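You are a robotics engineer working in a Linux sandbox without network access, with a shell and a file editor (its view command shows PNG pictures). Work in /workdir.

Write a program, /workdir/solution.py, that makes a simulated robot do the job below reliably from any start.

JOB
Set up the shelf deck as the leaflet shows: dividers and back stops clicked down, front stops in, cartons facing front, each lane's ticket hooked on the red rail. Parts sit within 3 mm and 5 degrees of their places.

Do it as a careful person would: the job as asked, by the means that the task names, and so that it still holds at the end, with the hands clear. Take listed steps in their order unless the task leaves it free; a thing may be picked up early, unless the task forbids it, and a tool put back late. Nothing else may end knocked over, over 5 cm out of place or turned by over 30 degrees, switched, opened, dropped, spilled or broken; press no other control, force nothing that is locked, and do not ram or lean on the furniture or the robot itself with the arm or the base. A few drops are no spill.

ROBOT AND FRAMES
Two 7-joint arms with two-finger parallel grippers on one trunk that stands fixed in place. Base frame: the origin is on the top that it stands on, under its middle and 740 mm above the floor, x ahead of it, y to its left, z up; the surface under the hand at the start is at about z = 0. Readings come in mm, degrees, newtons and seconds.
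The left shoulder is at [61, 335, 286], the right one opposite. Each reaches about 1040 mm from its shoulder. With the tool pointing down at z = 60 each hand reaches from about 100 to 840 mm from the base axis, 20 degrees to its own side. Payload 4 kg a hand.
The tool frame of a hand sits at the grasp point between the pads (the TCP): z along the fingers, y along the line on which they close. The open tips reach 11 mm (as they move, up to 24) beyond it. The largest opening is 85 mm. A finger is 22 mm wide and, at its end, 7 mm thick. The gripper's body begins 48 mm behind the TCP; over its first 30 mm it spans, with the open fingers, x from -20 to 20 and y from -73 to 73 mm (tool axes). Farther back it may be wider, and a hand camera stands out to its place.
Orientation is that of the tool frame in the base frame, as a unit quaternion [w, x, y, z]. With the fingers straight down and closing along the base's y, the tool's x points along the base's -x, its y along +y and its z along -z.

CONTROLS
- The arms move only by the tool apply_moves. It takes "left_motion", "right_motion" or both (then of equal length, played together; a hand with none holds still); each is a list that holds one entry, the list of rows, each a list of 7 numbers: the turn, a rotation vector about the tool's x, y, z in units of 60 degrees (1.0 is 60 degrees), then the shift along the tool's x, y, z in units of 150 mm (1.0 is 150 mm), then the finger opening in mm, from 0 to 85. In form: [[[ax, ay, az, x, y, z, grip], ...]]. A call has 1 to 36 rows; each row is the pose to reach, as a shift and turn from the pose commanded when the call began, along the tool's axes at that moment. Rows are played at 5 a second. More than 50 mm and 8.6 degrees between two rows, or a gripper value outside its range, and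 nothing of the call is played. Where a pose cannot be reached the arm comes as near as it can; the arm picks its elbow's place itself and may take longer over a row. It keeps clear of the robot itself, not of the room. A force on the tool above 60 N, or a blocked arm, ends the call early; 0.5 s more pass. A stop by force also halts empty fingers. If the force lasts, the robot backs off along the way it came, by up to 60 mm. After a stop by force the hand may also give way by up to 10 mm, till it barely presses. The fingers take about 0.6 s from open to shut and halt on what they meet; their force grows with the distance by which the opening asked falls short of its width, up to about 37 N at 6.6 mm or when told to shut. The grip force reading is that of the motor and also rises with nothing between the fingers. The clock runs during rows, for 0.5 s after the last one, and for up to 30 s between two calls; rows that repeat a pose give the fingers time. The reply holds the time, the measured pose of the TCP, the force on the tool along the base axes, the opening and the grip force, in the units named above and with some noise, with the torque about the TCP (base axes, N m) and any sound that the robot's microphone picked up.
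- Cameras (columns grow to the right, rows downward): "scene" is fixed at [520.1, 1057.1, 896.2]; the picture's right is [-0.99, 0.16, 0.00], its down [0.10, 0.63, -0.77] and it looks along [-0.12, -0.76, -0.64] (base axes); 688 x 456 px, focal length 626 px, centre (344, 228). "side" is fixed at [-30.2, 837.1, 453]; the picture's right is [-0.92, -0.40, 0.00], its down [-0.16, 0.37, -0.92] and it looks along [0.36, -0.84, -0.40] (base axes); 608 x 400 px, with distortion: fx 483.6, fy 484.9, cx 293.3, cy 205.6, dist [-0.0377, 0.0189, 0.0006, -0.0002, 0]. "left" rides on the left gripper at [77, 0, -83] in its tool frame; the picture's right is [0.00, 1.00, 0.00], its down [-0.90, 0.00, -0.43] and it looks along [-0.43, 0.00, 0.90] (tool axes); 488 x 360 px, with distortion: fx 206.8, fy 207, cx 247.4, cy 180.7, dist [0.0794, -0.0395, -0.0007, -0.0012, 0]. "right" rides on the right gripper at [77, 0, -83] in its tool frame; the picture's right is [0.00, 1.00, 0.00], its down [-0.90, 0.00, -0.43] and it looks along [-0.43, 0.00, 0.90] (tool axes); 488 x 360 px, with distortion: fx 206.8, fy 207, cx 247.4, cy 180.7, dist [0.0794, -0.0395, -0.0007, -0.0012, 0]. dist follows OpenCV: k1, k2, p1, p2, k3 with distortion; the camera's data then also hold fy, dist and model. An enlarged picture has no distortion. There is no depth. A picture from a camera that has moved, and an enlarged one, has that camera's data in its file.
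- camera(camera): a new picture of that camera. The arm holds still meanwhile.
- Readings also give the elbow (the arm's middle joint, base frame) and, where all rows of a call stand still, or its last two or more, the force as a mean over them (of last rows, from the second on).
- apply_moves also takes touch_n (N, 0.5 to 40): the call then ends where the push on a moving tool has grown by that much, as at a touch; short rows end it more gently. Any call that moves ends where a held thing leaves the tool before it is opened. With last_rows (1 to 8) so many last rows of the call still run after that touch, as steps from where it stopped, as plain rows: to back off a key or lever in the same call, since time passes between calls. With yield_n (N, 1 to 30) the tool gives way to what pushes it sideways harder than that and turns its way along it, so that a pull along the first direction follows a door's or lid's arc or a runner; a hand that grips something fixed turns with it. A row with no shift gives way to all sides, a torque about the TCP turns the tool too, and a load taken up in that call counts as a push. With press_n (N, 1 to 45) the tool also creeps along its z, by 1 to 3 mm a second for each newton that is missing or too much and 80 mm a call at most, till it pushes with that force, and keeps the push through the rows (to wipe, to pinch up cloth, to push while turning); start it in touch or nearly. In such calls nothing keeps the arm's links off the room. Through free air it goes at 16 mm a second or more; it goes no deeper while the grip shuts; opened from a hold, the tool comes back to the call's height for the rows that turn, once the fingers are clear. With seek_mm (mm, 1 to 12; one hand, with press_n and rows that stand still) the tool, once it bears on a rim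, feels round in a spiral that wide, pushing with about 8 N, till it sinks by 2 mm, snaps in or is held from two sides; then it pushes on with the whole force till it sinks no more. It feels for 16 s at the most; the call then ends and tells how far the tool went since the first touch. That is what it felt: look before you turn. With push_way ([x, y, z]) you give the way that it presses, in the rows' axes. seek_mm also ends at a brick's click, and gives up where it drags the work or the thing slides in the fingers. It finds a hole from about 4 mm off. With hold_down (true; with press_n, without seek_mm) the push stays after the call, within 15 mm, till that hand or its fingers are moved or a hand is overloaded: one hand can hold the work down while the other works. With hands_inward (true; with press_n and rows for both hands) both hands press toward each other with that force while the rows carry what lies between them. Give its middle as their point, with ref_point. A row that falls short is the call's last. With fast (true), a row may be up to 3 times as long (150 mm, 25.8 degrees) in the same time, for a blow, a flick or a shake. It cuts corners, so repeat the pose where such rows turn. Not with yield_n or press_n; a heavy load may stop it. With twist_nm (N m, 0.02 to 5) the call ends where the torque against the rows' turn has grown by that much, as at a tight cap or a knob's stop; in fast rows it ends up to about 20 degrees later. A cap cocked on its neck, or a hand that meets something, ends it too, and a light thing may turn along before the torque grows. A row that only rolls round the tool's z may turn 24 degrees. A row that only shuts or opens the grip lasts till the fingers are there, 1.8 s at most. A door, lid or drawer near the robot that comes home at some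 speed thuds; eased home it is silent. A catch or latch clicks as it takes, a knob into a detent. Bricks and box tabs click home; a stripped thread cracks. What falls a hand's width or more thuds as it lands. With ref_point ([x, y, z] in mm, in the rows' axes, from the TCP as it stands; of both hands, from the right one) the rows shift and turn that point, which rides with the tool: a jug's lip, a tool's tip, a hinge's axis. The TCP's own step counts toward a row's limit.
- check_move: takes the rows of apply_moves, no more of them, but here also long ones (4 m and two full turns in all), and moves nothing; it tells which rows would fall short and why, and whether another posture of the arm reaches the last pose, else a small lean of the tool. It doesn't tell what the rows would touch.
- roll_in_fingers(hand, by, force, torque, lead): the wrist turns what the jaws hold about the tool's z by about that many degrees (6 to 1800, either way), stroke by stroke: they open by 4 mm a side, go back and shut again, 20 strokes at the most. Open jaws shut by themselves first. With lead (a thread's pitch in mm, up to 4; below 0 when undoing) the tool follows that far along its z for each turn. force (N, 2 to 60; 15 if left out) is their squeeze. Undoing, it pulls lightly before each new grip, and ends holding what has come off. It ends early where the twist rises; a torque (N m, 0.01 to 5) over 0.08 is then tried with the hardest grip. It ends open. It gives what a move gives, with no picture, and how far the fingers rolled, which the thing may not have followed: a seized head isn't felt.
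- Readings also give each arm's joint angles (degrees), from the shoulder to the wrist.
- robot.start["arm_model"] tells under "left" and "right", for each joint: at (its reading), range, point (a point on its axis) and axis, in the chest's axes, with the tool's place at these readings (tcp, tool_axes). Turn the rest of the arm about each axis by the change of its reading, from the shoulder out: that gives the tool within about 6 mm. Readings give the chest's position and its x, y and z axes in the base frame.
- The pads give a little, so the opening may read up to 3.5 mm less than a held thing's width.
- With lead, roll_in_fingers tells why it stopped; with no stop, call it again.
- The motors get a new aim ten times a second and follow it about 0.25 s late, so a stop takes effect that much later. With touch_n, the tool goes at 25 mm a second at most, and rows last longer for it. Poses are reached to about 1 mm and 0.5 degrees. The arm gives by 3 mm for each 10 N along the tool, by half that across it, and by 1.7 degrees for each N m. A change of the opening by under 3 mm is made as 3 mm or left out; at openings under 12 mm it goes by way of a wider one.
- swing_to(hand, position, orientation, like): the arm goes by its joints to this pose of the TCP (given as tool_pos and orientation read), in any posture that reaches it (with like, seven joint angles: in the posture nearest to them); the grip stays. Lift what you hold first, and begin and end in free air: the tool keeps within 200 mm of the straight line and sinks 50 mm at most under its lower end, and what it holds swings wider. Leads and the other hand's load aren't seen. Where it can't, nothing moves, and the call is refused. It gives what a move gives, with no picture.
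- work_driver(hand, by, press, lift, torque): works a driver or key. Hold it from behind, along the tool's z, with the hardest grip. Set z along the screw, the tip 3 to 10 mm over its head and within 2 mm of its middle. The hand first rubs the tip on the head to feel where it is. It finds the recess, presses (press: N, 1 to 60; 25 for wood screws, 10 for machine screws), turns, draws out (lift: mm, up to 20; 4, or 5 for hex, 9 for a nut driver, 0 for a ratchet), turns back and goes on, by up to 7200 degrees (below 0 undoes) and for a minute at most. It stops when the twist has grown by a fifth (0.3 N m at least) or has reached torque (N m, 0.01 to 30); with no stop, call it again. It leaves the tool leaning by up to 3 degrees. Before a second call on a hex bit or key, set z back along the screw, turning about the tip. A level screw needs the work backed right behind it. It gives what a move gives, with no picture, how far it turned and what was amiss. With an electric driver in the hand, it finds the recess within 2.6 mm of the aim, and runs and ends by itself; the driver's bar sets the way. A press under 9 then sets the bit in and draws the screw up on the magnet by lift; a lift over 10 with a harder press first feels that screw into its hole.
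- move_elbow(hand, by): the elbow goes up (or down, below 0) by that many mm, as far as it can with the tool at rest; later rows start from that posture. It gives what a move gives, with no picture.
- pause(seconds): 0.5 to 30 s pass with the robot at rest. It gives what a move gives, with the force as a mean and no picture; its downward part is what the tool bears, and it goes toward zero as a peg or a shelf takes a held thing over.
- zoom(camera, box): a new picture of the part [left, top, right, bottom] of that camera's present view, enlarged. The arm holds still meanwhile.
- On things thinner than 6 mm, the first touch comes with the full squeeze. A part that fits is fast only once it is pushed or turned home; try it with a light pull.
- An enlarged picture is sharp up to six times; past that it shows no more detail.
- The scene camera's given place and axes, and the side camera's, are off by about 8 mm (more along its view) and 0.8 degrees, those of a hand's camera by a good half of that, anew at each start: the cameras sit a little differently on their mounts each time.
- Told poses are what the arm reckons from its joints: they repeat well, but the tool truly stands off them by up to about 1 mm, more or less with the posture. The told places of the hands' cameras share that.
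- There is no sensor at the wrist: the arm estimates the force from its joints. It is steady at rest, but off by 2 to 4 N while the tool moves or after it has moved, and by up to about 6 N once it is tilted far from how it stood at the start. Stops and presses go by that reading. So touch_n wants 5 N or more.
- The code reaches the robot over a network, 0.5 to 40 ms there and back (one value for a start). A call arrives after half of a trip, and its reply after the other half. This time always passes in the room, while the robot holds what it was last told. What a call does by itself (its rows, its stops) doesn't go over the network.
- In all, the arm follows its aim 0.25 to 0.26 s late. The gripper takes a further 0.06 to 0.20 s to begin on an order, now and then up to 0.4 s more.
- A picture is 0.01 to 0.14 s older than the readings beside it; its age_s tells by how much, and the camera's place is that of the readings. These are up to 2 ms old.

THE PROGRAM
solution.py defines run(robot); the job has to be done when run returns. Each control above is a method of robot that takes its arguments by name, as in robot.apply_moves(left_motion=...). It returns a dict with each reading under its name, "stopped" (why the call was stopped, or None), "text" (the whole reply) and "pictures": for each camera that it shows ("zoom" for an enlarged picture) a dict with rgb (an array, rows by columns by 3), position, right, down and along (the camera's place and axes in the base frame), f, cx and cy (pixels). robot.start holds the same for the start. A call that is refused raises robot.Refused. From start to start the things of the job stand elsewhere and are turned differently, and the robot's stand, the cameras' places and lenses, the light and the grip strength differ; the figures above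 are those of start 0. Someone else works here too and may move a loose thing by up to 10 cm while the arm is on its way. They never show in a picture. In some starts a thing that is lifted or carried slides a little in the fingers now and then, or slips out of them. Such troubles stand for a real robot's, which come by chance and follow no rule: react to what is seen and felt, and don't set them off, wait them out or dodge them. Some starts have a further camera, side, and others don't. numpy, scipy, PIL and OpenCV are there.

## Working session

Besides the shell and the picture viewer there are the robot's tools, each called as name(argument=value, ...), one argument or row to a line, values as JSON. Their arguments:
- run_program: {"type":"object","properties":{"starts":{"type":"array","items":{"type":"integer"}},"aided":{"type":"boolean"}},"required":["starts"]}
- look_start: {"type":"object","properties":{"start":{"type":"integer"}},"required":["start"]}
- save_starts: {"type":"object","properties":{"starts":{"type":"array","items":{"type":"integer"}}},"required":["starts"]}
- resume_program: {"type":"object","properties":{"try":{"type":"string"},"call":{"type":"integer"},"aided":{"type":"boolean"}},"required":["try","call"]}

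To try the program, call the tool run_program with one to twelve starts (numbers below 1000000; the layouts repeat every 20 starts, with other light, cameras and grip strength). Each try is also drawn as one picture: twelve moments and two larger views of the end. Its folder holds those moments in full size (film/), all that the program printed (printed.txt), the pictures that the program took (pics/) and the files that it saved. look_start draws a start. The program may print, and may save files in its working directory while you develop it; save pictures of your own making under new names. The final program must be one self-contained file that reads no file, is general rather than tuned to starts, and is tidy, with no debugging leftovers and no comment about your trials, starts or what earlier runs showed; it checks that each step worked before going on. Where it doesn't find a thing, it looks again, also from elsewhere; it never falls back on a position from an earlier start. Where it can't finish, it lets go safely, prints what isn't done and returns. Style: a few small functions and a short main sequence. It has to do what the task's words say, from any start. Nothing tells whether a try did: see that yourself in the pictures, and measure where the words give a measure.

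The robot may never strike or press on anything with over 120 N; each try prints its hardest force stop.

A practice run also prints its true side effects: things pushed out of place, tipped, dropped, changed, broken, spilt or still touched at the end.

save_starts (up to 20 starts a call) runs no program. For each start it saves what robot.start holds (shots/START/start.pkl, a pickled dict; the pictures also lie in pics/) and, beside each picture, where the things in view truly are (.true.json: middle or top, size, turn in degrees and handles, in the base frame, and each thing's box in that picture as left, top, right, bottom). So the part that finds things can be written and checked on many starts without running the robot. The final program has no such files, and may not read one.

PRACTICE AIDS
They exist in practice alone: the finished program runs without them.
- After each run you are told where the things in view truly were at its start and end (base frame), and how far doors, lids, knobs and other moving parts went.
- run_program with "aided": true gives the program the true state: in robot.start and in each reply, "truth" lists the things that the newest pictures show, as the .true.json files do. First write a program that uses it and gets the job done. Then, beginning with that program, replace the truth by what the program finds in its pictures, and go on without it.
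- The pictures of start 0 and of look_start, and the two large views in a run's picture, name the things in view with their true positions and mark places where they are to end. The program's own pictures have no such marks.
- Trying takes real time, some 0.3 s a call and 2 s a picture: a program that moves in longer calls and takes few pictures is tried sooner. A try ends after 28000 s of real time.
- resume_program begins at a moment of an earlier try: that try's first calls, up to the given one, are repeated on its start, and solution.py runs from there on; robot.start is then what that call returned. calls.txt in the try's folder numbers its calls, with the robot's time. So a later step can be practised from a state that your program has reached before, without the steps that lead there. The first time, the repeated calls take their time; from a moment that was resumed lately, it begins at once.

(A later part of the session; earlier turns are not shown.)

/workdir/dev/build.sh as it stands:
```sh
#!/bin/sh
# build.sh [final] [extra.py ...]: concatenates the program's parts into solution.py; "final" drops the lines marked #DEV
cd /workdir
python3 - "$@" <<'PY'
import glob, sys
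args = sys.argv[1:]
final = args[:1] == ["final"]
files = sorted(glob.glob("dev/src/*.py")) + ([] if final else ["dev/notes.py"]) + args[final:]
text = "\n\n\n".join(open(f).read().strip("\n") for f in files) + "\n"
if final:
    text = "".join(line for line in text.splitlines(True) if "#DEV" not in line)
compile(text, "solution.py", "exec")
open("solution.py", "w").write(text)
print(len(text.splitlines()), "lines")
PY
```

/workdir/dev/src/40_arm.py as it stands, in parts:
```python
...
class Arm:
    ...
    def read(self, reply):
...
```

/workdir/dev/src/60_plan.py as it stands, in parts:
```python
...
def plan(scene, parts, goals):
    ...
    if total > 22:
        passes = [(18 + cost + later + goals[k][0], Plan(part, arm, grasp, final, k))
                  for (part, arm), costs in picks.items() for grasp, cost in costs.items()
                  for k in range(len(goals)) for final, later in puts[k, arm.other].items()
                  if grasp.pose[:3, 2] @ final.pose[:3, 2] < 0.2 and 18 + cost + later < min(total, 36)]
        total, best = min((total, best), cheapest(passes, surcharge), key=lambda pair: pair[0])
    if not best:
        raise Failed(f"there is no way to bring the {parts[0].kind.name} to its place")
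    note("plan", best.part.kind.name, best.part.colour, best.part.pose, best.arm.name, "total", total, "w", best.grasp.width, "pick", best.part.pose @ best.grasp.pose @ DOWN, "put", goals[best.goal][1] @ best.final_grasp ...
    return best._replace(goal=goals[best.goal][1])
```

View /workdir/runs/014_start0/film.png

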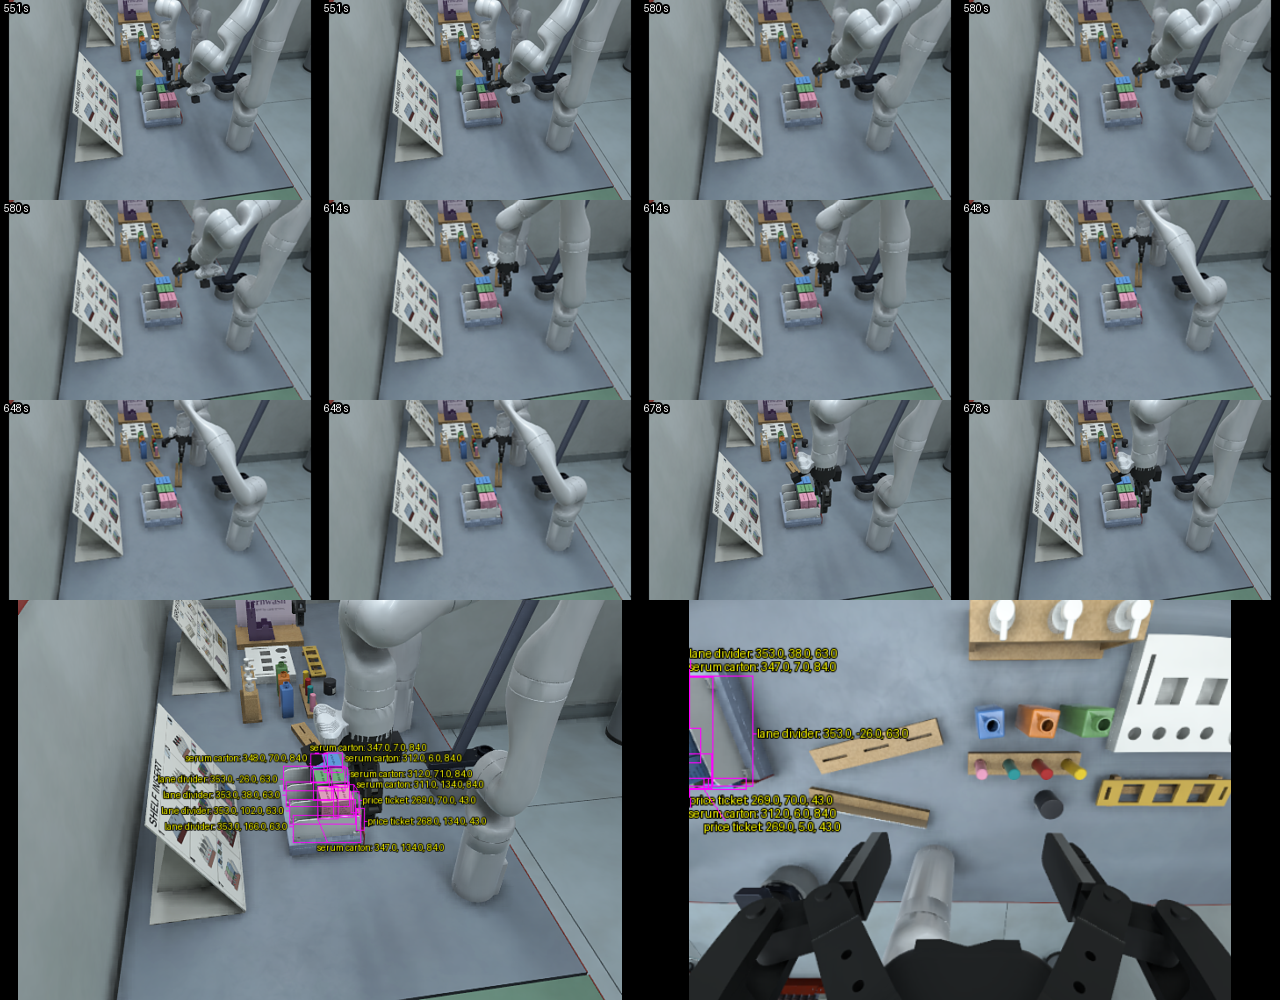

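```bash
cd /workdir && cat > dev/sum.py <<'E'
"""sum.py RUNPREFIX: the notable events of runs"""
import sys, glob, re
import numpy as np
num=lambda s:[float(v) for v in re.findall(r'-?\d+\.?\d*',s)]
for d in [d for a in sys.argv[1:] for d in sorted(glob.glob(f'/workdir/runs/{a}*'))]:
    try: L=open(d+'/log.txt').read().splitlines()
    except FileNotFoundError: print(d,'no log'); continue
    print('==',d.split('/')[-1],L[-1][:17]); cur=''; Q={}; seeks=0; worst=(0,0); checks=0; mx=0
    for l in L:
        head,b=l[:16].split()[1],l[16:].split(None,0)[0] if len(l)>16 else ''
        m=re.match(r'\s*\d+ (c\d+)\s+[\d.]+ (.*)',l); head,b=m.group(1),m.group(2).strip(); w=b.split()[0]
        if w=='plan':
            cur=re.match(r'plan (.*?) \[',b).group(1).replace(' None','').replace(' grey','').replace(' black',''); tot=num(b.split('total')[1])[0]
            if 'HANDOVER' in b or tot>20: print(' ',head,'plan',cur,re.search('left|right',b).group(0),'%.0f'%tot,'HANDOVER'*('HANDOVER' in b))
        elif w in('TROUBLE','SLIPPED','STOPPED','FOUND','FAILED','FINAL','MOVED') or w=='heard' and not re.search('snap|click',b): print(' ',head,cur,':',b[:150])
        elif w=='seen':
            v=num(b); Q.setdefault('seen',[]).append((v[0],cur))
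            if np.hypot(v[1],v[2])>3.5 or v[4]>3 or v[0]<.55: print(' ',head,cur,b)
        elif w=='hold':
            v=num(b); v=v[7:] if v[7]>v[0]+.06 else v[:7]; Q.setdefault('hold',[]).append((v[0],cur))
            if np.linalg.norm(v[1:4])>3 or np.linalg.norm(v[4:])>3 or v[0]<.5: print(' ',head,cur,'hold',v)
        elif w=='sits':
            v=num(b); Q.setdefault('sits',[]).append((v[0],cur)); worst=max(worst[0],v[7]),max(worst[1],v[8])
            if v[7]>2.2 or v[8]>3.5 or v[0]<.5: print(' ',head,cur,b)
        elif w=='SOUGHT': seeks+=1
        elif w=='check:': checks+=1
    print('  ',' '.join('%s %.2f(%s)'%(k,*min(v)) for k,v in Q.items()),'seeks',seeks,'refusals',checks,'worst',worst)
E
sh dev/build.sh; python3 dev/sum.py 012 014
```

```text
1422 lines
== 012_start0  649 c436 567.7 F
  c204 plan back stop left 20 HANDOVER
  c280 front stop : STOPPED stopped in row 3 (right hand): it sank and bears again, or is held from two sides; the commanded pose is now the measured one
  c301 front stop : STOPPED stopped in row 3 (right hand): it sank and bears again, or is held from two sides; the commanded pose is now the measured one
  c307 front stop sits 0.79 [-0.88 0.75 -2.56 0.11 1.76 -0.23] 2.67 1.78
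  c363 carton green hold [0.76, 1.31, 0.28, -2.85, 0.08, 0.14, -0.01]
  c436 carton green : FAILED the carton does not go in
   seen 0.65(divider) hold 0.66(divider) sits 0.62(carton pink) seeks 3 refusals 10 worst (2.67, 3.3)
== 014_start0  165 c522 678.1  
   seen 0.95(ticket blue) hold 0.83(ticket pink) sits 0.74(ticket green) seeks 0 refusals 3 worst (0.89, 0.98)
```

run_program(
  starts=[1,3,12,17],
)

```text
start 1: the program ran to its end; ended at 699 s after 560 calls; force stops 0; side effects: none; picture: runs/015_start1/film.png
truly, at the start (base frame, mm): front stop middle [225.0, -63.0, 28.0], turned -58.0 degrees; serum carton middle [406.0, -242.0, 50.0], turned -102.0 degrees; serum carton middle [566.0, -106.0, 50.0], turned -111.0 degrees; price ticket middle [131.0, -68.0, 39.0], turned -89.0 degrees; front stop middle [266.0, -129.0, 28.0], turned -58.0 degrees; serum carton middle [413.0, 6.0, 50.0], turned -93.0 degrees; serum carton middle [470.0, -204.0, 50.0], turned -68.0 degrees; price ticket middle [133.0, -146.0, 39.0], turned -89.0 degrees; front stop middle [307.0, -195.0, 28.0], turned -58.0 degrees; serum carton middle [406.0, -80.0, 50.0], turned -73.0 degrees; serum carton middle [485.0, 11.0, 50.0], turned -91.0 degrees; price ticket middle [129.0, 10.0, 39.0], turned -89.0 degrees; lane divider middle [274.0, 327.0, 29.0], turned -81.0 degrees; lane divider middle [258.0, 391.0, 29.0], turned -93.0 degrees; lane divider middle [304.0, 448.0, 29.0], turned -99.0 degrees; lane divider middle [300.0, 517.0, 29.0], turned -84.0 degrees
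truly, at the end (base frame, mm): front stop middle [291.0, 234.0, 45.0], turned -90.0 degrees; serum carton middle [311.0, 233.0, 84.0], turned -90.0 degrees; serum carton middle [347.0, 234.0, 84.0], turned -90.0 degrees; price ticket middle [268.0, 235.0, 43.0], turned -90.0 degrees; front stop middle [291.0, 170.0, 45.0], turned -89.0 degrees; serum carton middle [347.0, 169.0, 84.0], turned -90.0 degrees; serum carton middle [310.0, 169.0, 84.0], turned -89.0 degrees; price ticket middle [268.0, 170.0, 43.0], turned -90.0 degrees; front stop middle [291.0, 107.0, 45.0], turned 90.0 degrees; serum carton middle [312.0, 106.0, 84.0], turned -90.0 degrees; serum carton middle [347.0, 106.0, 84.0], turned -90.0 degrees; price ticket middle [269.0, 107.0, 43.0], turned -90.0 degrees; lane divider middle [353.0, 138.0, 63.0], turned -90.0 degrees; lane divider middle [353.0, 74.0, 63.0], turned -90.0 degrees; lane divider middle [353.0, 202.0, 63.0], turned -90.0 degrees; lane divider middle [353.0, 266.0, 63.0], turned -90.0 degrees

start 3: the program ran to its end; ended at 808 s after 579 calls; force stops 3, the hardest at 81 N; side effects: none; picture: runs/015_start3/film.png
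truly, at the start (base frame, mm): front stop middle [229.0, -129.0, 28.0], turned -105.0 degrees; serum carton middle [362.0, -313.0, 50.0], turned -59.0 degrees; serum carton middle [552.0, -134.0, 50.0], turned -99.0 degrees; price ticket middle [105.0, -125.0, 39.0], turned -84.0 degrees; front stop middle [208.0, -205.0, 28.0], turned -105.0 degrees; serum carton middle [315.0, -116.0, 50.0], turned -102.0 degrees; serum carton middle [531.0, -266.0, 50.0], turned -129.0 degrees; price ticket middle [113.0, -202.0, 39.0], turned -84.0 degrees; front stop middle [188.0, -280.0, 28.0], turned -105.0 degrees; serum carton middle [320.0, -196.0, 50.0], turned -120.0 degrees; serum carton middle [394.0, -123.0, 50.0], turned -116.0 degrees; price ticket middle [96.0, -47.0, 39.0], turned -84.0 degrees; lane divider middle [254.0, 213.0, 29.0], turned -91.0 degrees; lane divider middle [173.0, 258.0, 29.0], turned -93.0 degrees; lane divider middle [246.0, 323.0, 29.0], turned -81.0 degrees; lane divider middle [252.0, 403.0, 29.0], turned -98.0 degrees
truly, at the end (base frame, mm): front stop middle [241.0, 135.0, 45.0], turned -90.0 degrees; serum carton middle [262.0, 136.0, 84.0], turned -90.0 degrees; serum carton middle [297.0, 135.0, 84.0], turned -90.0 degrees; price ticket middle [219.0, 137.0, 43.0], turned -90.0 degrees; front stop middle [241.0, 70.0, 45.0], turned -90.0 degrees; serum carton middle [297.0, 72.0, 84.0], turned -90.0 degrees; serum carton middle [261.0, 69.0, 84.0], turned -87.0 degrees; price ticket middle [218.0, 72.0, 43.0], turned -90.0 degrees; front stop middle [241.0, 6.0, 45.0], turned -90.0 degrees; serum carton middle [261.0, 6.0, 84.0], turned -90.0 degrees; serum carton middle [298.0, 6.0, 84.0], turned -90.0 degrees; price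 ticket middle [219.0, 6.0, 43.0], turned -90.0 degrees; lane divider middle [303.0, 166.0, 63.0], turned -90.0 degrees; lane divider middle [303.0, -26.0, 63.0], turned -90.0 degrees; lane divider middle [303.0, 38.0, 63.0], turned -90.0 degrees; lane divider middle [303.0, 102.0, 63.0], turned -90.0 degrees

start 12: the program ran to its end; ended at 432 s after 313 calls; force stops 0; side effects: none; picture: runs/015_start12/film.png
truly, at the start (base frame, mm): front stop middle [334.0, -102.0, 28.0], turned -101.0 degrees; serum carton middle [417.0, -321.0, 50.0], turned -79.0 degrees; serum carton middle [561.0, -202.0, 50.0], turned -123.0 degrees; price ticket middle [181.0, -189.0, 39.0], turned -113.0 degrees; front stop middle [319.0, -178.0, 28.0], turned -101.0 degrees; serum carton middle [410.0, -97.0, 50.0], turned -71.0 degrees; serum carton middle [475.0, -277.0, 50.0], turned -94.0 degrees; price ticket middle [150.0, -261.0, 39.0], turned -113.0 degrees; front stop middle [304.0, -255.0, 28.0], turned -101.0 degrees; serum carton middle [416.0, -186.0, 50.0], turned -70.0 degrees; serum carton middle [489.0, -87.0, 50.0], turned -62.0 degrees; price ticket middle [212.0, -118.0, 39.0], turned -113.0 degrees; lane divider middle [304.0, 234.0, 29.0], turned -78.0 degrees; lane divider middle [314.0, 307.0, 29.0], turned -92.0 degrees; lane divider middle [287.0, 355.0, 29.0], turned -96.0 degrees; lane divider middle [318.0, 424.0, 29.0], turned -93.0 degrees
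truly, at the end (base frame, mm): front stop middle [334.0, -102.0, 28.0], turned -101.0 degrees; serum carton middle [417.0, -321.0, 50.0], turned -79.0 degrees; serum carton middle [561.0, -202.0, 50.0], turned -123.0 degrees; price ticket middle [181.0, -189.0, 39.0], turned -113.0 degrees; front stop middle [319.0, -178.0, 28.0], turned -101.0 degrees; serum carton middle [410.0, -97.0, 50.0], turned -71.0 degrees; serum carton middle [475.0, -277.0, 50.0], turned -94.0 degrees; price ticket middle [150.0, -261.0, 39.0], turned -113.0 degrees; front stop middle [304.0, -255.0, 28.0], turned -101.0 degrees; serum carton middle [416.0, -186.0, 50.0], turned -70.0 degrees; serum carton middle [489.0, -87.0, 50.0], turned -62.0 degrees; price ticket middle [212.0, -118.0, 39.0], turned -113.0 degrees; lane divider middle [353.0, 49.0, 63.0], turned -90.0 degrees; lane divider middle [352.0, 177.0, 63.0], turned -89.0 degrees; lane divider middle [353.0, -15.0, 63.0], turned -90.0 degrees; lane divider middle [352.0, 113.0, 63.0], turned -89.0 degrees
Not done: a back stop is not in sight

start 17: the program ran to its end; ended at 422 s after 331 calls; force stops 0; side effects: si pink1 is still touched; picture: runs/015_start17/film.png
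truly, at the start (base frame, mm): front stop middle [295.0, -151.0, 28.0], turned -96.0 degrees; serum carton middle [406.0, -329.0, 50.0], turned -78.0 degrees; serum carton middle [554.0, -177.0, 50.0], turned -91.0 degrees; price ticket middle [153.0, -145.0, 39.0], turned -119.0 degrees; front stop middle [287.0, -229.0, 28.0], turned -96.0 degrees; serum carton middle [401.0, -116.0, 50.0], turned -119.0 degrees; serum carton middle [495.0, -313.0, 50.0], turned -84.0 degrees; price ticket middle [116.0, -214.0, 39.0], turned -119.0 degrees; front stop middle [278.0, -306.0, 28.0], turned -96.0 degrees; serum carton middle [419.0, -247.0, 50.0], turned -104.0 degrees; serum carton middle [479.0, -140.0, 50.0], turned -56.0 degrees; price ticket middle [190.0, -77.0, 39.0], turned -119.0 degrees; lane divider middle [343.0, 253.0, 29.0], turned -96.0 degrees; lane divider middle [296.0, 307.0, 29.0], turned -89.0 degrees; lane divider middle [293.0, 349.0, 29.0], turned -86.0 degrees; lane divider middle [273.0, 402.0, 29.0], turned -85.0 degrees
truly, at the end (base frame, mm): front stop middle [291.0, 134.0, 45.0], turned -90.0 degrees; serum carton middle [406.0, -329.0, 50.0], turned -78.0 degrees; serum carton middle [345.0, 134.0, 176.0], turned -90.0 degrees; price ticket middle [153.0, -145.0, 39.0], turned -119.0 degrees; front stop middle [291.0, 70.0, 45.0], turned -90.0 degrees; serum carton middle [401.0, -116.0, 50.0], turned -119.0 degrees; serum carton middle [495.0, -313.0, 50.0], turned -84.0 degrees; price ticket middle [116.0, -214.0, 39.0], turned -119.0 degrees; front stop middle [291.0, 6.0, 45.0], turned -90.0 degrees; serum carton middle [419.0, -247.0, 50.0], turned -104.0 degrees; serum carton middle [479.0, -140.0, 50.0], turned -56.0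 degrees; price ticket middle [190.0, -77.0, 39.0], turned -119.0 degrees; lane divider middle [353.0, 166.0, 63.0], turned -90.0 degrees; lane divider middle [353.0, 102.0, 63.0], turned -90.0 degrees; lane divider middle [353.0, 38.0, 63.0], turned -90.0 degrees; lane divider middle [353.0, -26.0, 63.0], turned -90.0 degrees
Not done: the right arm was held up
```

```bash
cd /workdir; python3 dev/sum.py 015
```

```text
== 015_start1  944 c560 699.5  
  c97 divider : STOPPED stopped in row 3 (left hand): it sank and bears again, or is held from two sides; the commanded pose is now the measured one
  c239 back stop : STOPPED stopped in row 3 (left hand): it sank and bears again, or is held from two sides; the commanded pose is now the measured one
  c331 front stop : STOPPED stopped in row 3 (right hand): it sank and bears again, or is held from two sides; the commanded pose is now the measured one
  c476 carton green : TROUBLE the carton does not go in
   seen 0.71(front stop) hold 0.55(divider) sits 0.63(divider) seeks 3 refusals 64 worst (2.01, 1.03)
== 015_start12  604 c313 431.8 F
  c101 divider hold [0.61, 2.55, 0.98, -1.63, 0.03, -0.17, 0.17]
  c141 divider hold [0.5, 3.5, 0.36, 3.7, -0.18, -0.4, 0.1]
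  c156 divider seen 0.46 [-0.16 -0.53 0.03] 0.12
  c197 back stop sits 0.83 [-2.17 1.97 -0.51 -0.90 -0.02 0.80] 3.4 1.20
  c197 back stop : TROUBLE the back stop does not sit right
  c204 back stop : heard pop
  c208 back stop hold [0.78, -0.59, 0.56, 0.51, -0.23, -4.1, 0.04]
  c212 back stop : TROUBLE the back stop does not go in
  c220 back stop : TROUBLE the back stop does not go in
  c228 back stop : TROUBLE the back stop does not go in
  c235 back stop : STOPPED stopped in row 3 (left hand): it sank and bears again, or is held from two sides; the commanded pose is now the measured one
  c243 back stop sits 0.34 [0.88 0.05 2.69 -0.54 0.26 -0.26] 2.91 0.65
  c243 back stop : TROUBLE the back stop does not sit right
  c246 back stop seen 0.30 [0.47 0.91 0.01] 0.42
  c246 back stop : TROUBLE a back stop is not where it was
  c313 back stop : TROUBLE a back stop is not in sight
  c313 back stop : FAILED a back stop is not in sight
   seen 0.30(back stop) hold 0.50(divider) sits 0.34(back stop) seeks 5 refusals 19 worst (3.4, 1.2)
== 015_start17  572 c331 422.3 F
  c301 carton pink : TROUBLE the right arm was held up
  c306 carton pink : TROUBLE the right arm was held up
  c311 carton pink : TROUBLE the right arm was held up
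  c316 carton pink : TROUBLE the right arm was held up
  c321 carton pink : TROUBLE the right arm was held up
  c326 carton pink : TROUBLE the right arm was held up
  c331 carton pink : TROUBLE the right arm was held up
  c331 carton pink : FAILED the right arm was held up
   seen 0.78(divider) hold 0.65(divider) sits 0.66(divider) seeks 0 refusals 5 worst (1.08, 0.62)
== 015_start3 1085 c579 807.8  
  c169 back stop : STOPPED stopped in row 5 (left hand): the held thing left the tool; the commanded pose is now the measured one
  c169 back stop : SLIPPED [367.7 256.9 195.3 -92.8 0.25 -179.8] 0.00 31.3
  c169 back stop : TROUBLE a back stop is not where it was
  c184 back stop : FOUND AGAIN back stop [354.1 257.6 20.0 0.00 -90.0 -2.18]
  c228 plan back stop left 20 HANDOVER
  c241 back stop hold [0.83, 2.12, -0.37, 2.57, -0.04, -4.1, -0.06]
  c268 back stop : TROUBLE the back stop does not go in
  c272 back stop hold [0.8, 0.66, -0.25, 5.3, 0.08, -0.99, 0.06]
  c275 back stop : STOPPED stopped in row 3 (right hand): it sank and bears again, or is held from two sides; the commanded pose is now the measured one
  c303 front stop : STOPPED stopped in row 3 (left hand): it sank and bears again, or is held from two sides; the commanded pose is now the measured one
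  c519 ticket blue : TROUBLE the left arm was held up
  c521 ticket blue : STOPPED stopped in row 2 (left hand): the force on the tool passed its limit at 75 N (the readings are from after the stop) (hand on the other arm); t
  c521 ticket blue : TROUBLE the left arm was held up
  c523 ticket blue : STOPPED stopped in row 4 (left hand): the force on the tool passed its limit at 72 N (the readings are from after the stop) (hand on the other arm); t
  c523 ticket blue : TROUBLE the left arm was held up
  c525 ticket blue : STOPPED stopped in row 4 (left hand): the force on the tool passed its limit at 81 N (the readings are from after the stop) (hand on the other arm); t
  c525 ticket blue : TROUBLE the left arm was held up
  c530 ticket blue : TROUBLE the right arm was held up
   seen 0.71(divider) hold 0.62(divider) sits 0.66(divider) seeks 4 refusals 13 worst (1.55, 2.21)
```

```bash
cd /workdir && grep -E " c(49[5-9]|5[0-4][0-9]) " runs/015_start3/log.txt | cut -c1-330; echo; grep -E " c(29[2-9]|30[0-6]) " runs/015_start17/log.txt | cut -c1-250
```

```text
 904 c495 676.5    anchor right 1.00 [0.66 -0.01 -0.06]
 904 c495 676.5   hold [[0.92 [0.98 0.10 -1.33 -0.02 0.53 -0.01]] [0.93 [0.97 0.11 -1.30 -0.01 0.54 -0.02]]]
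 905 c495 676.5    print ticket pink [212.6 136.0 65.5 0.12 -0.62 0.10] 0 [0.35 -0.70]
 907 c496 678.6   gate [-0.22 0.54 -0.03 0.17 0.17 -0.20]
 910 c497 680.3   touch 1.35 [0.13 -0.11] [-0.30 -0.90 0.10]
 915 c501 684.9    anchor left 0.00 [0.00 0.00 0.00]
 916 c502 684.9    anchor right 0.58 [0.03 0.00 -0.00]
 916 c502 684.9   sits 0.84 [0.46 0.48 0.29 -0.24 0.02 0.31] 0.78 0.39
 916 c502 684.9 plan ticket blue [97.4 -46.4 20.0 6.8 0.00 0.00] left total 4.9 w 48 pick [88.5 -47.5 69.1 -173.2 0.00 0.00] put [210.6 6.9 73.1 -180.0 -0.01 -0.04]  crowd 0.90 3.9
 920 c504 689.7   go left [88.5 -47.5 174.3] 18 [0.86 0.46] [51.1 92.9] [-64.4 -24.5 -134.7 109.5 -21.0 54.9 -67.5] 667.0
 920 c505 689.7   seen 0.99 [-0.57 -0.52 -0.02] 1.26
 923 c507 693.2   at [-0.57 0.54 0.13 -0.01 0.35 -0.08]
 925 c508 694.5   grip 48.0 40.6 [-0.40 -1.60 0.90]
 934 c511 700.4   go left [202.0 6.9 113.0] 18 [1.00 0.25] [37.5 67.4] [-85.6 -28.3 -137.1 119.2 -27.8 42.7 -33.9] 653.9
 935 c512 700.4    anchor left 0.00 [0.00 0.00 0.00]
 935 c513 700.4    anchor right 0.54 [-0.03 -0.00 0.00]
 936 c513 700.4   hold [[0.86 [1.29 -0.04 -1.36 0.04 0.98 -0.06]] [0.83 [2.27 0.13 -2.71 0.02 -0.12 -0.09]]]
 936 c513 700.4    print ticket blue [214.4 7.1 65.0 -0.06 -0.98 0.27] 0 [0.35 -0.68]
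 939 c514 702.5   gate [-0.82 0.31 -0.03 -0.11 0.07 0.10]
 941 c515 704.0   touch 8.0 [0.81 -0.75] [-0.50 0.50 -0.40]
 985 c516 722.1   SOUGHT 1.90 [1.64 2.30] [0.70 2.10 7.2]
 992 c519 726.6 TROUBLE the left arm was held up
 992 c519 726.6 plan ticket blue [221.2 9.3 25.9 0.62 -2.24 0.49] right total 7.7 w 48 pick [210.3 8.7 74.6 -179.4 2.24 -0.49] put [210.6 6.9 73.1 -180.0 -0.01 -0.04]  crowd 3.8 3.9
 993 c521 727.8    STOPPED stopped in row 2 (left hand): the force on the tool passed its limit at 75 N (the readings are from after the stop) (hand on the other arm); the commanded pose is now the measured one
 993 c521 727.8 TROUBLE the left arm was held up
 993 c521 727.8 plan ticket blue [221.2 9.3 25.9 0.62 -2.24 0.49] right total 7.7 w 48 pick [210.3 8.7 74.6 -179.4 2.24 -0.49] put [210.6 6.9 73.1 -180.0 -0.01 -0.04]  crowd 3.8 3.9
 995 c523 729.4    STOPPED stopped in row 4 (left hand): the force on the tool passed its limit at 72 N (the readings are from after the stop) (hand on the other arm); the commanded pose is now the measured one
 995 c523 729.4 TROUBLE the left arm was held up
 995 c523 729.4 plan ticket blue [221.2 9.3 25.9 0.62 -2.24 0.49] right total 7.7 w 48 pick [210.3 8.7 74.6 -179.4 2.24 -0.49] put [210.6 6.9 73.1 -180.0 -0.01 -0.04]  crowd 3.8 3.9
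 997 c525 730.9    STOPPED stopped in row 4 (left hand): the force on the tool passed its limit at 81 N (the readings are from after the stop) (hand on the other arm); the commanded pose is now the measured one
 997 c525 730.9 TROUBLE the left arm was held up
 997 c525 730.9 plan ticket blue [221.2 9.3 25.9 0.62 -2.24 0.49] right total 7.7 w 48 pick [210.3 8.7 74.6 -179.4 2.24 -0.49] put [210.6 6.9 73.1 -180.0 -0.01 -0.04]  crowd 3.8 3.9
1000 c527 734.4   go left [340.0 400.0 330.0] 12 [6.0 0.87] [77.2 -14.2] [-85.0 32.3 -107.2 103.5 30.0 87.3 -26.2] 645.0
1005 c528 740.4   parked left [0.00 -2.90 13.2 105.1 1.00 77.8 12.8]
1008 c530 744.7 TROUBLE the right arm was held up
1008 c530 744.7 plan ticket blue [221.2 9.3 25.9 0.62 -2.24 0.49] right total 7.7 w 48 pick [210.3 8.7 74.6 -179.4 2.24 -0.49] put [210.6 6.9 73.1 -180.0 -0.01 -0.04]  crowd 3.8 3.9
1010 c532 746.1   go right [210.3 8.7 175.0] 2 [0.57 0.09] [48.7 -68.7] [47.8 19.1 -25.0 112.6 13.1 49.4 -79.3] 684.0
1010 c533 746.1   seen 0.93 [1.83 0.49 -0.01] 0.01
1013 c535 749.2   at [-0.02 -0.37 -0.47 -0.04 0.05 -0.07]
1015 c536 750.7   grip 48.0 40.4 [-0.60 -1.20 2.60]
1022 c539 755.2   go right [202.7 6.9 113.8] 11 [0.91 0.13] [38.3 -67.1] [49.7 26.2 -23.0 117.3 15.8 39.3 -82.8] 664.1
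1027 c541 759.1   go left [241.7 184.3 215.6] 16 [1.25 0.26] [60.3 43.9] [-1.00 1.70 9.5 138.5 -40.0 61.1 -42.7] 706.0
1028 c542 759.1    anchor left 0.94 [-0.55 -0.01 0.06]
1028 c543 759.1    anchor right 0.00 [0.00 0.00 0.00]
1028 c543 759.1   hold [[0.49 [-0.27 -0.13 1.21 -0.01 0.71 -0.02]] [0.89 [-2.56 0.10 0.11 0.00 -1.54 0.04]]]
1028 c543 759.1    print ticket blue [207.5 6.8 63.0 0.08 1.48 0.12] 0 [0.35 -0.72]
1031 c544 761.2   gate [-0.03 0.15 -0.23 -0.03 -0.09 -0.04]
1035 c545 763.1   touch 1.45 [-0.02 0.22] [-1.20 -0.70 1.50]
1040 c549 767.6    anchor left 0.54 [-0.18 -0.00 0.02]

 522 c292 388.3   seen 0.96 [-0.03 -0.47 -0.01] 0.19
 524 c294 391.3   at [0.07 0.19 -0.59 -0.07 0.17 0.10]
 526 c295 392.8   grip 55.2 7.6 [1.90 0.40 1.00]
 535 c298 399.9   go right [342.8 134.1 242.2] 19 [1.83 0.38] [75.8 -58.9] [46.2 36.8 -23.9 69.7 14.8 76.4 -69.0] 623.9
 536 c299 399.9    anchor left 0.93 [0.22 -0.02 -0.03]
 537 c300 399.9    anchor right 0.96 [0.42 -0.21 -0.08]
 537 c300 399.9   hold [[0.99 [-1.14 -0.06 0.66 0.02 0.63 -0.01]] [0.99 [-1.14 -0.06 0.66 0.02 0.63 -0.01]]]
 537 c300 399.9    print carton pink [341.2 133.2 139.5 0.35 -0.80 -0.21] 0 [0.80 0.03 -0.50 -1.42]
 539 c301 402.2 TROUBLE the right arm was held up
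 539 c301 402.2 plan carton pink [342.7 134.3 128.8 0.35 0.23 -0.21] right total 0.36 w 56 pick [344.4 134.6 231.6 -179.7 -0.69 0.23] put [347.0 134.0 136.8 -179.9 -0.48 0.03]  crowd 0 0.05
 540 c303 403.1   go right [344.1 134.0 242.8] 1 [0.56 0.63] [76.0 -58.2] [45.4 37.1 -24.0 69.1 13.7 76.6 -68.3] 623.1
 541 c304 403.1    anchor left 0.93 [0.17 -0.03 -0.03]
 542 c305 403.1    anchor right 0.96 [0.36 0.01 -0.06]
 542 c305 403.1   hold [[0.97 [-0.27 0.08 -0.33 -0.02 0.06 0.01]] [0.97 [-0.27 0.08 -0.33 -0.02 0.06 0.01]]]
 542 c305 403.1    print carton pink [342.6 134.5 140.2 -0.23 0.18 0.46] 0 [0.95 -0.02 -0.83 -1.45]
 545 c306 405.3 TROUBLE the right arm was held up
 545 c306 405.3 plan carton pink [343.5 133.6 128.8 0.34 -0.28 -0.23] right total 0.41 w 56 pick [344.6 134.0 231.3 -179.7 -0.23 0.23] put [347.3 134.1 136.5 -179.9 -0.53 0.01]  crowd 0 0.09
```

```bash
cd /workdir && grep -E "mount|deck|anchor|sits|touch|SOUGHT|pressed|hold" runs/015_start12/log.txt | cut -c1-170 | head -70
```

```text
  18 c6    21.7 deck 0.78 [352.3 71.0 1.16 -0.12 0.25 0.10]
  42 c28   41.1 mount left [0.02 -1.08 0.35 0.17 -0.04 -0.25] [351.2 70.1 0.01 0.13 0.02 0.02] [0.22 0.19 0.18 0.20]
  77 c59   67.8 mount right [-1.36 -0.28 -5.6 0.47 0.02 0.13] [352.4 69.3 -0.00 -0.11 0.05 0.02] [0.25 0.23 0.23 0.21]
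 212 c100 147.4    anchor left 0.89 [-1.08 0.74 0.20]
 212 c101 147.4    anchor right 0.98 [0.00 0.34 0.12]
 213 c101 147.4   hold [[0.47 [1.06 0.90 -1.02 0.01 -0.35 0.17]] [0.61 [2.55 0.98 -1.63 0.03 -0.17 0.17]]]
 218 c103 151.0   touch 2.46 [0.20 0.02] [-0.70 -1.20 1.40]
 219 c104 152.1   pressed True 1.26 [-3.6 -0.20 19.2]
 225 c109 157.6    anchor left 0.94 [-1.05 0.71 0.22]
 226 c110 157.6    anchor right 0.96 [-0.01 0.18 0.07]
 226 c110 157.6   sits 0.65 [-0.25 -0.07 0.74 0.13 0.25 0.10] 0.76 0.29
 241 c120 170.6    anchor left 0.84 [-1.20 0.64 0.36]
 241 c121 170.6    anchor right 0.93 [0.07 0.34 0.09]
 242 c121 170.6   hold [[0.60 [1.60 1.02 -0.86 0.07 -0.28 0.10]] [0.60 [1.60 1.02 -0.86 0.07 -0.28 0.10]]]
 247 c123 174.3   touch 1.90 [0.35 0.01] [0.00 0.60 2.10]
 249 c124 175.4   pressed True 0.51 [-2.90 2.40 20.5]
 255 c129 180.9    anchor left 0.94 [-1.05 0.71 0.28]
 256 c130 180.9    anchor right 0.96 [0.09 0.26 0.07]
 256 c130 180.9   sits 0.66 [-0.21 -0.08 0.82 0.17 0.35 0.22] 0.83 0.44
 272 c140 193.4    anchor left 0.77 [-0.70 0.87 -0.19]
 273 c141 193.4    anchor right 0.73 [0.58 0.37 0.06]
 273 c141 193.4   hold [[0.33 [0.31 0.39 -0.76 0.07 -0.96 0.06]] [0.50 [3.5 0.36 3.7 -0.18 -0.40 0.10]]]
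 279 c143 197.1   touch 1.58 [0.75 0.54] [1.20 -3.3 -0.10]
 283 c145 199.4   pressed True 0.38 [-4.4 4.7 33.2]
 290 c150 204.7    anchor left 0.90 [-1.21 0.85 0.45]
 291 c151 204.7    anchor right 0.82 [0.03 0.27 -0.00]
 291 c151 204.7   sits 0.61 [0.24 -0.00 0.72 -0.20 -0.44 0.20] 0.73 0.52
 317 c165 229.6    anchor left 0.47 [0.10 0.59 -0.01]
 318 c166 229.6    anchor right 0.83 [-0.25 0.41 0.38]
 318 c166 229.6   hold [[0.61 [1.40 1.04 -1.14 0.09 -0.20 0.03]] [0.61 [1.40 1.04 -1.14 0.09 -0.20 0.03]]]
 323 c168 233.1   touch 1.95 [0.54 -0.19] [0.40 -1.60 1.40]
 325 c169 234.3   pressed True 0.95 [-3.3 4.7 20.2]
 331 c174 239.8    anchor left 0.93 [-0.96 0.73 0.31]
 331 c175 239.8    anchor right 0.81 [-0.21 0.35 0.23]
 332 c175 239.8   sits 0.68 [0.27 0.02 0.89 -0.18 -0.33 0.15] 0.90 0.40
 346 c185 252.7    anchor left 0.02 [-0.48 0.14 0.05]
 347 c186 252.7    anchor right 0.95 [-0.42 -0.02 0.03]
 347 c186 252.7   hold [[0.72 [-1.81 0.03 -0.05 0.02 1.72 -0.02]] [0.72 [-1.81 0.03 -0.05 0.02 1.72 -0.02]]]
 352 c188 256.6   touch 6.7 [-0.30 0.69] [-0.70 -0.90 1.90]
 386 c189 274.1   SOUGHT 1.27 [-1.14 1.24] [2.60 -4.1 7.3]
 390 c191 276.4   pressed True 0.10 [4.0 0.90 22.4]
 396 c196 282.1    anchor left 0.00 [0.00 0.00 0.00]
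 397 c197 282.1    anchor right 0.00 [-0.09 0.02 0.03]
 397 c197 282.1   sits 0.83 [-2.17 1.97 -0.51 -0.90 -0.02 0.80] 3.4 1.20
 410 c207 291.4    anchor left 0.21 [-0.04 -0.00 0.00]
 410 c208 291.4    anchor right 0.10 [-0.15 -0.02 -0.00]
 411 c208 291.4   hold [[0.52 [-1.98 0.71 0.74 -0.03 1.23 0.10]] [0.78 [-0.59 0.56 0.51 -0.23 -4.1 0.04]]]
 417 c210 295.2   touch 7.0 [-0.42 4.5] [-0.40 0.20 2.00]
 432 c211 303.8   SOUGHT 7.4 [3.7 12.6] [-2.90 -1.50 10.3]
 437 c215 307.1    anchor left 0.20 [-0.10 0.05 0.01]
 438 c216 307.1    anchor right 0.10 [-0.11 -0.01 0.00]
 439 c216 307.1   hold [[0.79 [-0.82 0.04 -0.54 0.12 1.10 0.05]] [0.79 [-0.82 0.04 -0.54 0.12 1.10 0.05]]]
 444 c218 311.0   touch 7.5 [0.30 5.0] [-1.10 -1.90 0.80]
 473 c219 328.1   SOUGHT 7.9 [3.6 10.4] [-4.7 -2.20 9.2]
 479 c223 331.4    anchor left 0.17 [-0.06 -0.02 -0.00]
 479 c224 331.4    anchor right 0.19 [-0.17 -0.03 -0.01]
 480 c224 331.4   hold [[0.78 [-0.25 0.14 -0.26 0.08 -0.11 -0.02]] [0.81 [0.43 0.09 -0.26 0.05 -0.82 0.01]]]
 485 c226 335.3   touch 7.6 [-0.20 5.8] [-0.70 -2.10 1.80]
 497 c227 343.0   SOUGHT 7.8 [4.1 12.8] [-2.50 -0.40 8.3]
 501 c231 346.4    anchor left 0.22 [-0.06 0.09 0.02]
 502 c232 346.4    anchor right 0.14 [-0.15 -0.04 -0.02]
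 502 c232 346.4   hold [[0.80 [0.29 -0.04 0.00 0.08 -0.23 -0.01]] [0.81 [1.05 -0.11 -0.06 0.02 -1.00 0.04]]]
 507 c234 350.3   touch 7.5 [0.54 4.9] [-1.40 -1.10 2.60]
 522 c235 359.0   SOUGHT 1.33 [-2.41 12.2] [0.40 -1.60 3.8]
 526 c237 361.2   pressed True -0.60 [-4.5 4.3 20.0]
 532 c242 367.0    anchor left 0.00 [0.00 0.00 0.00]
 532 c243 367.0    anchor right 0.38 [-0.20 -0.04 -0.01]
 532 c243 367.0   sits 0.34 [0.88 0.05 2.69 -0.54 0.26 -0.26] 2.91 0.65
```

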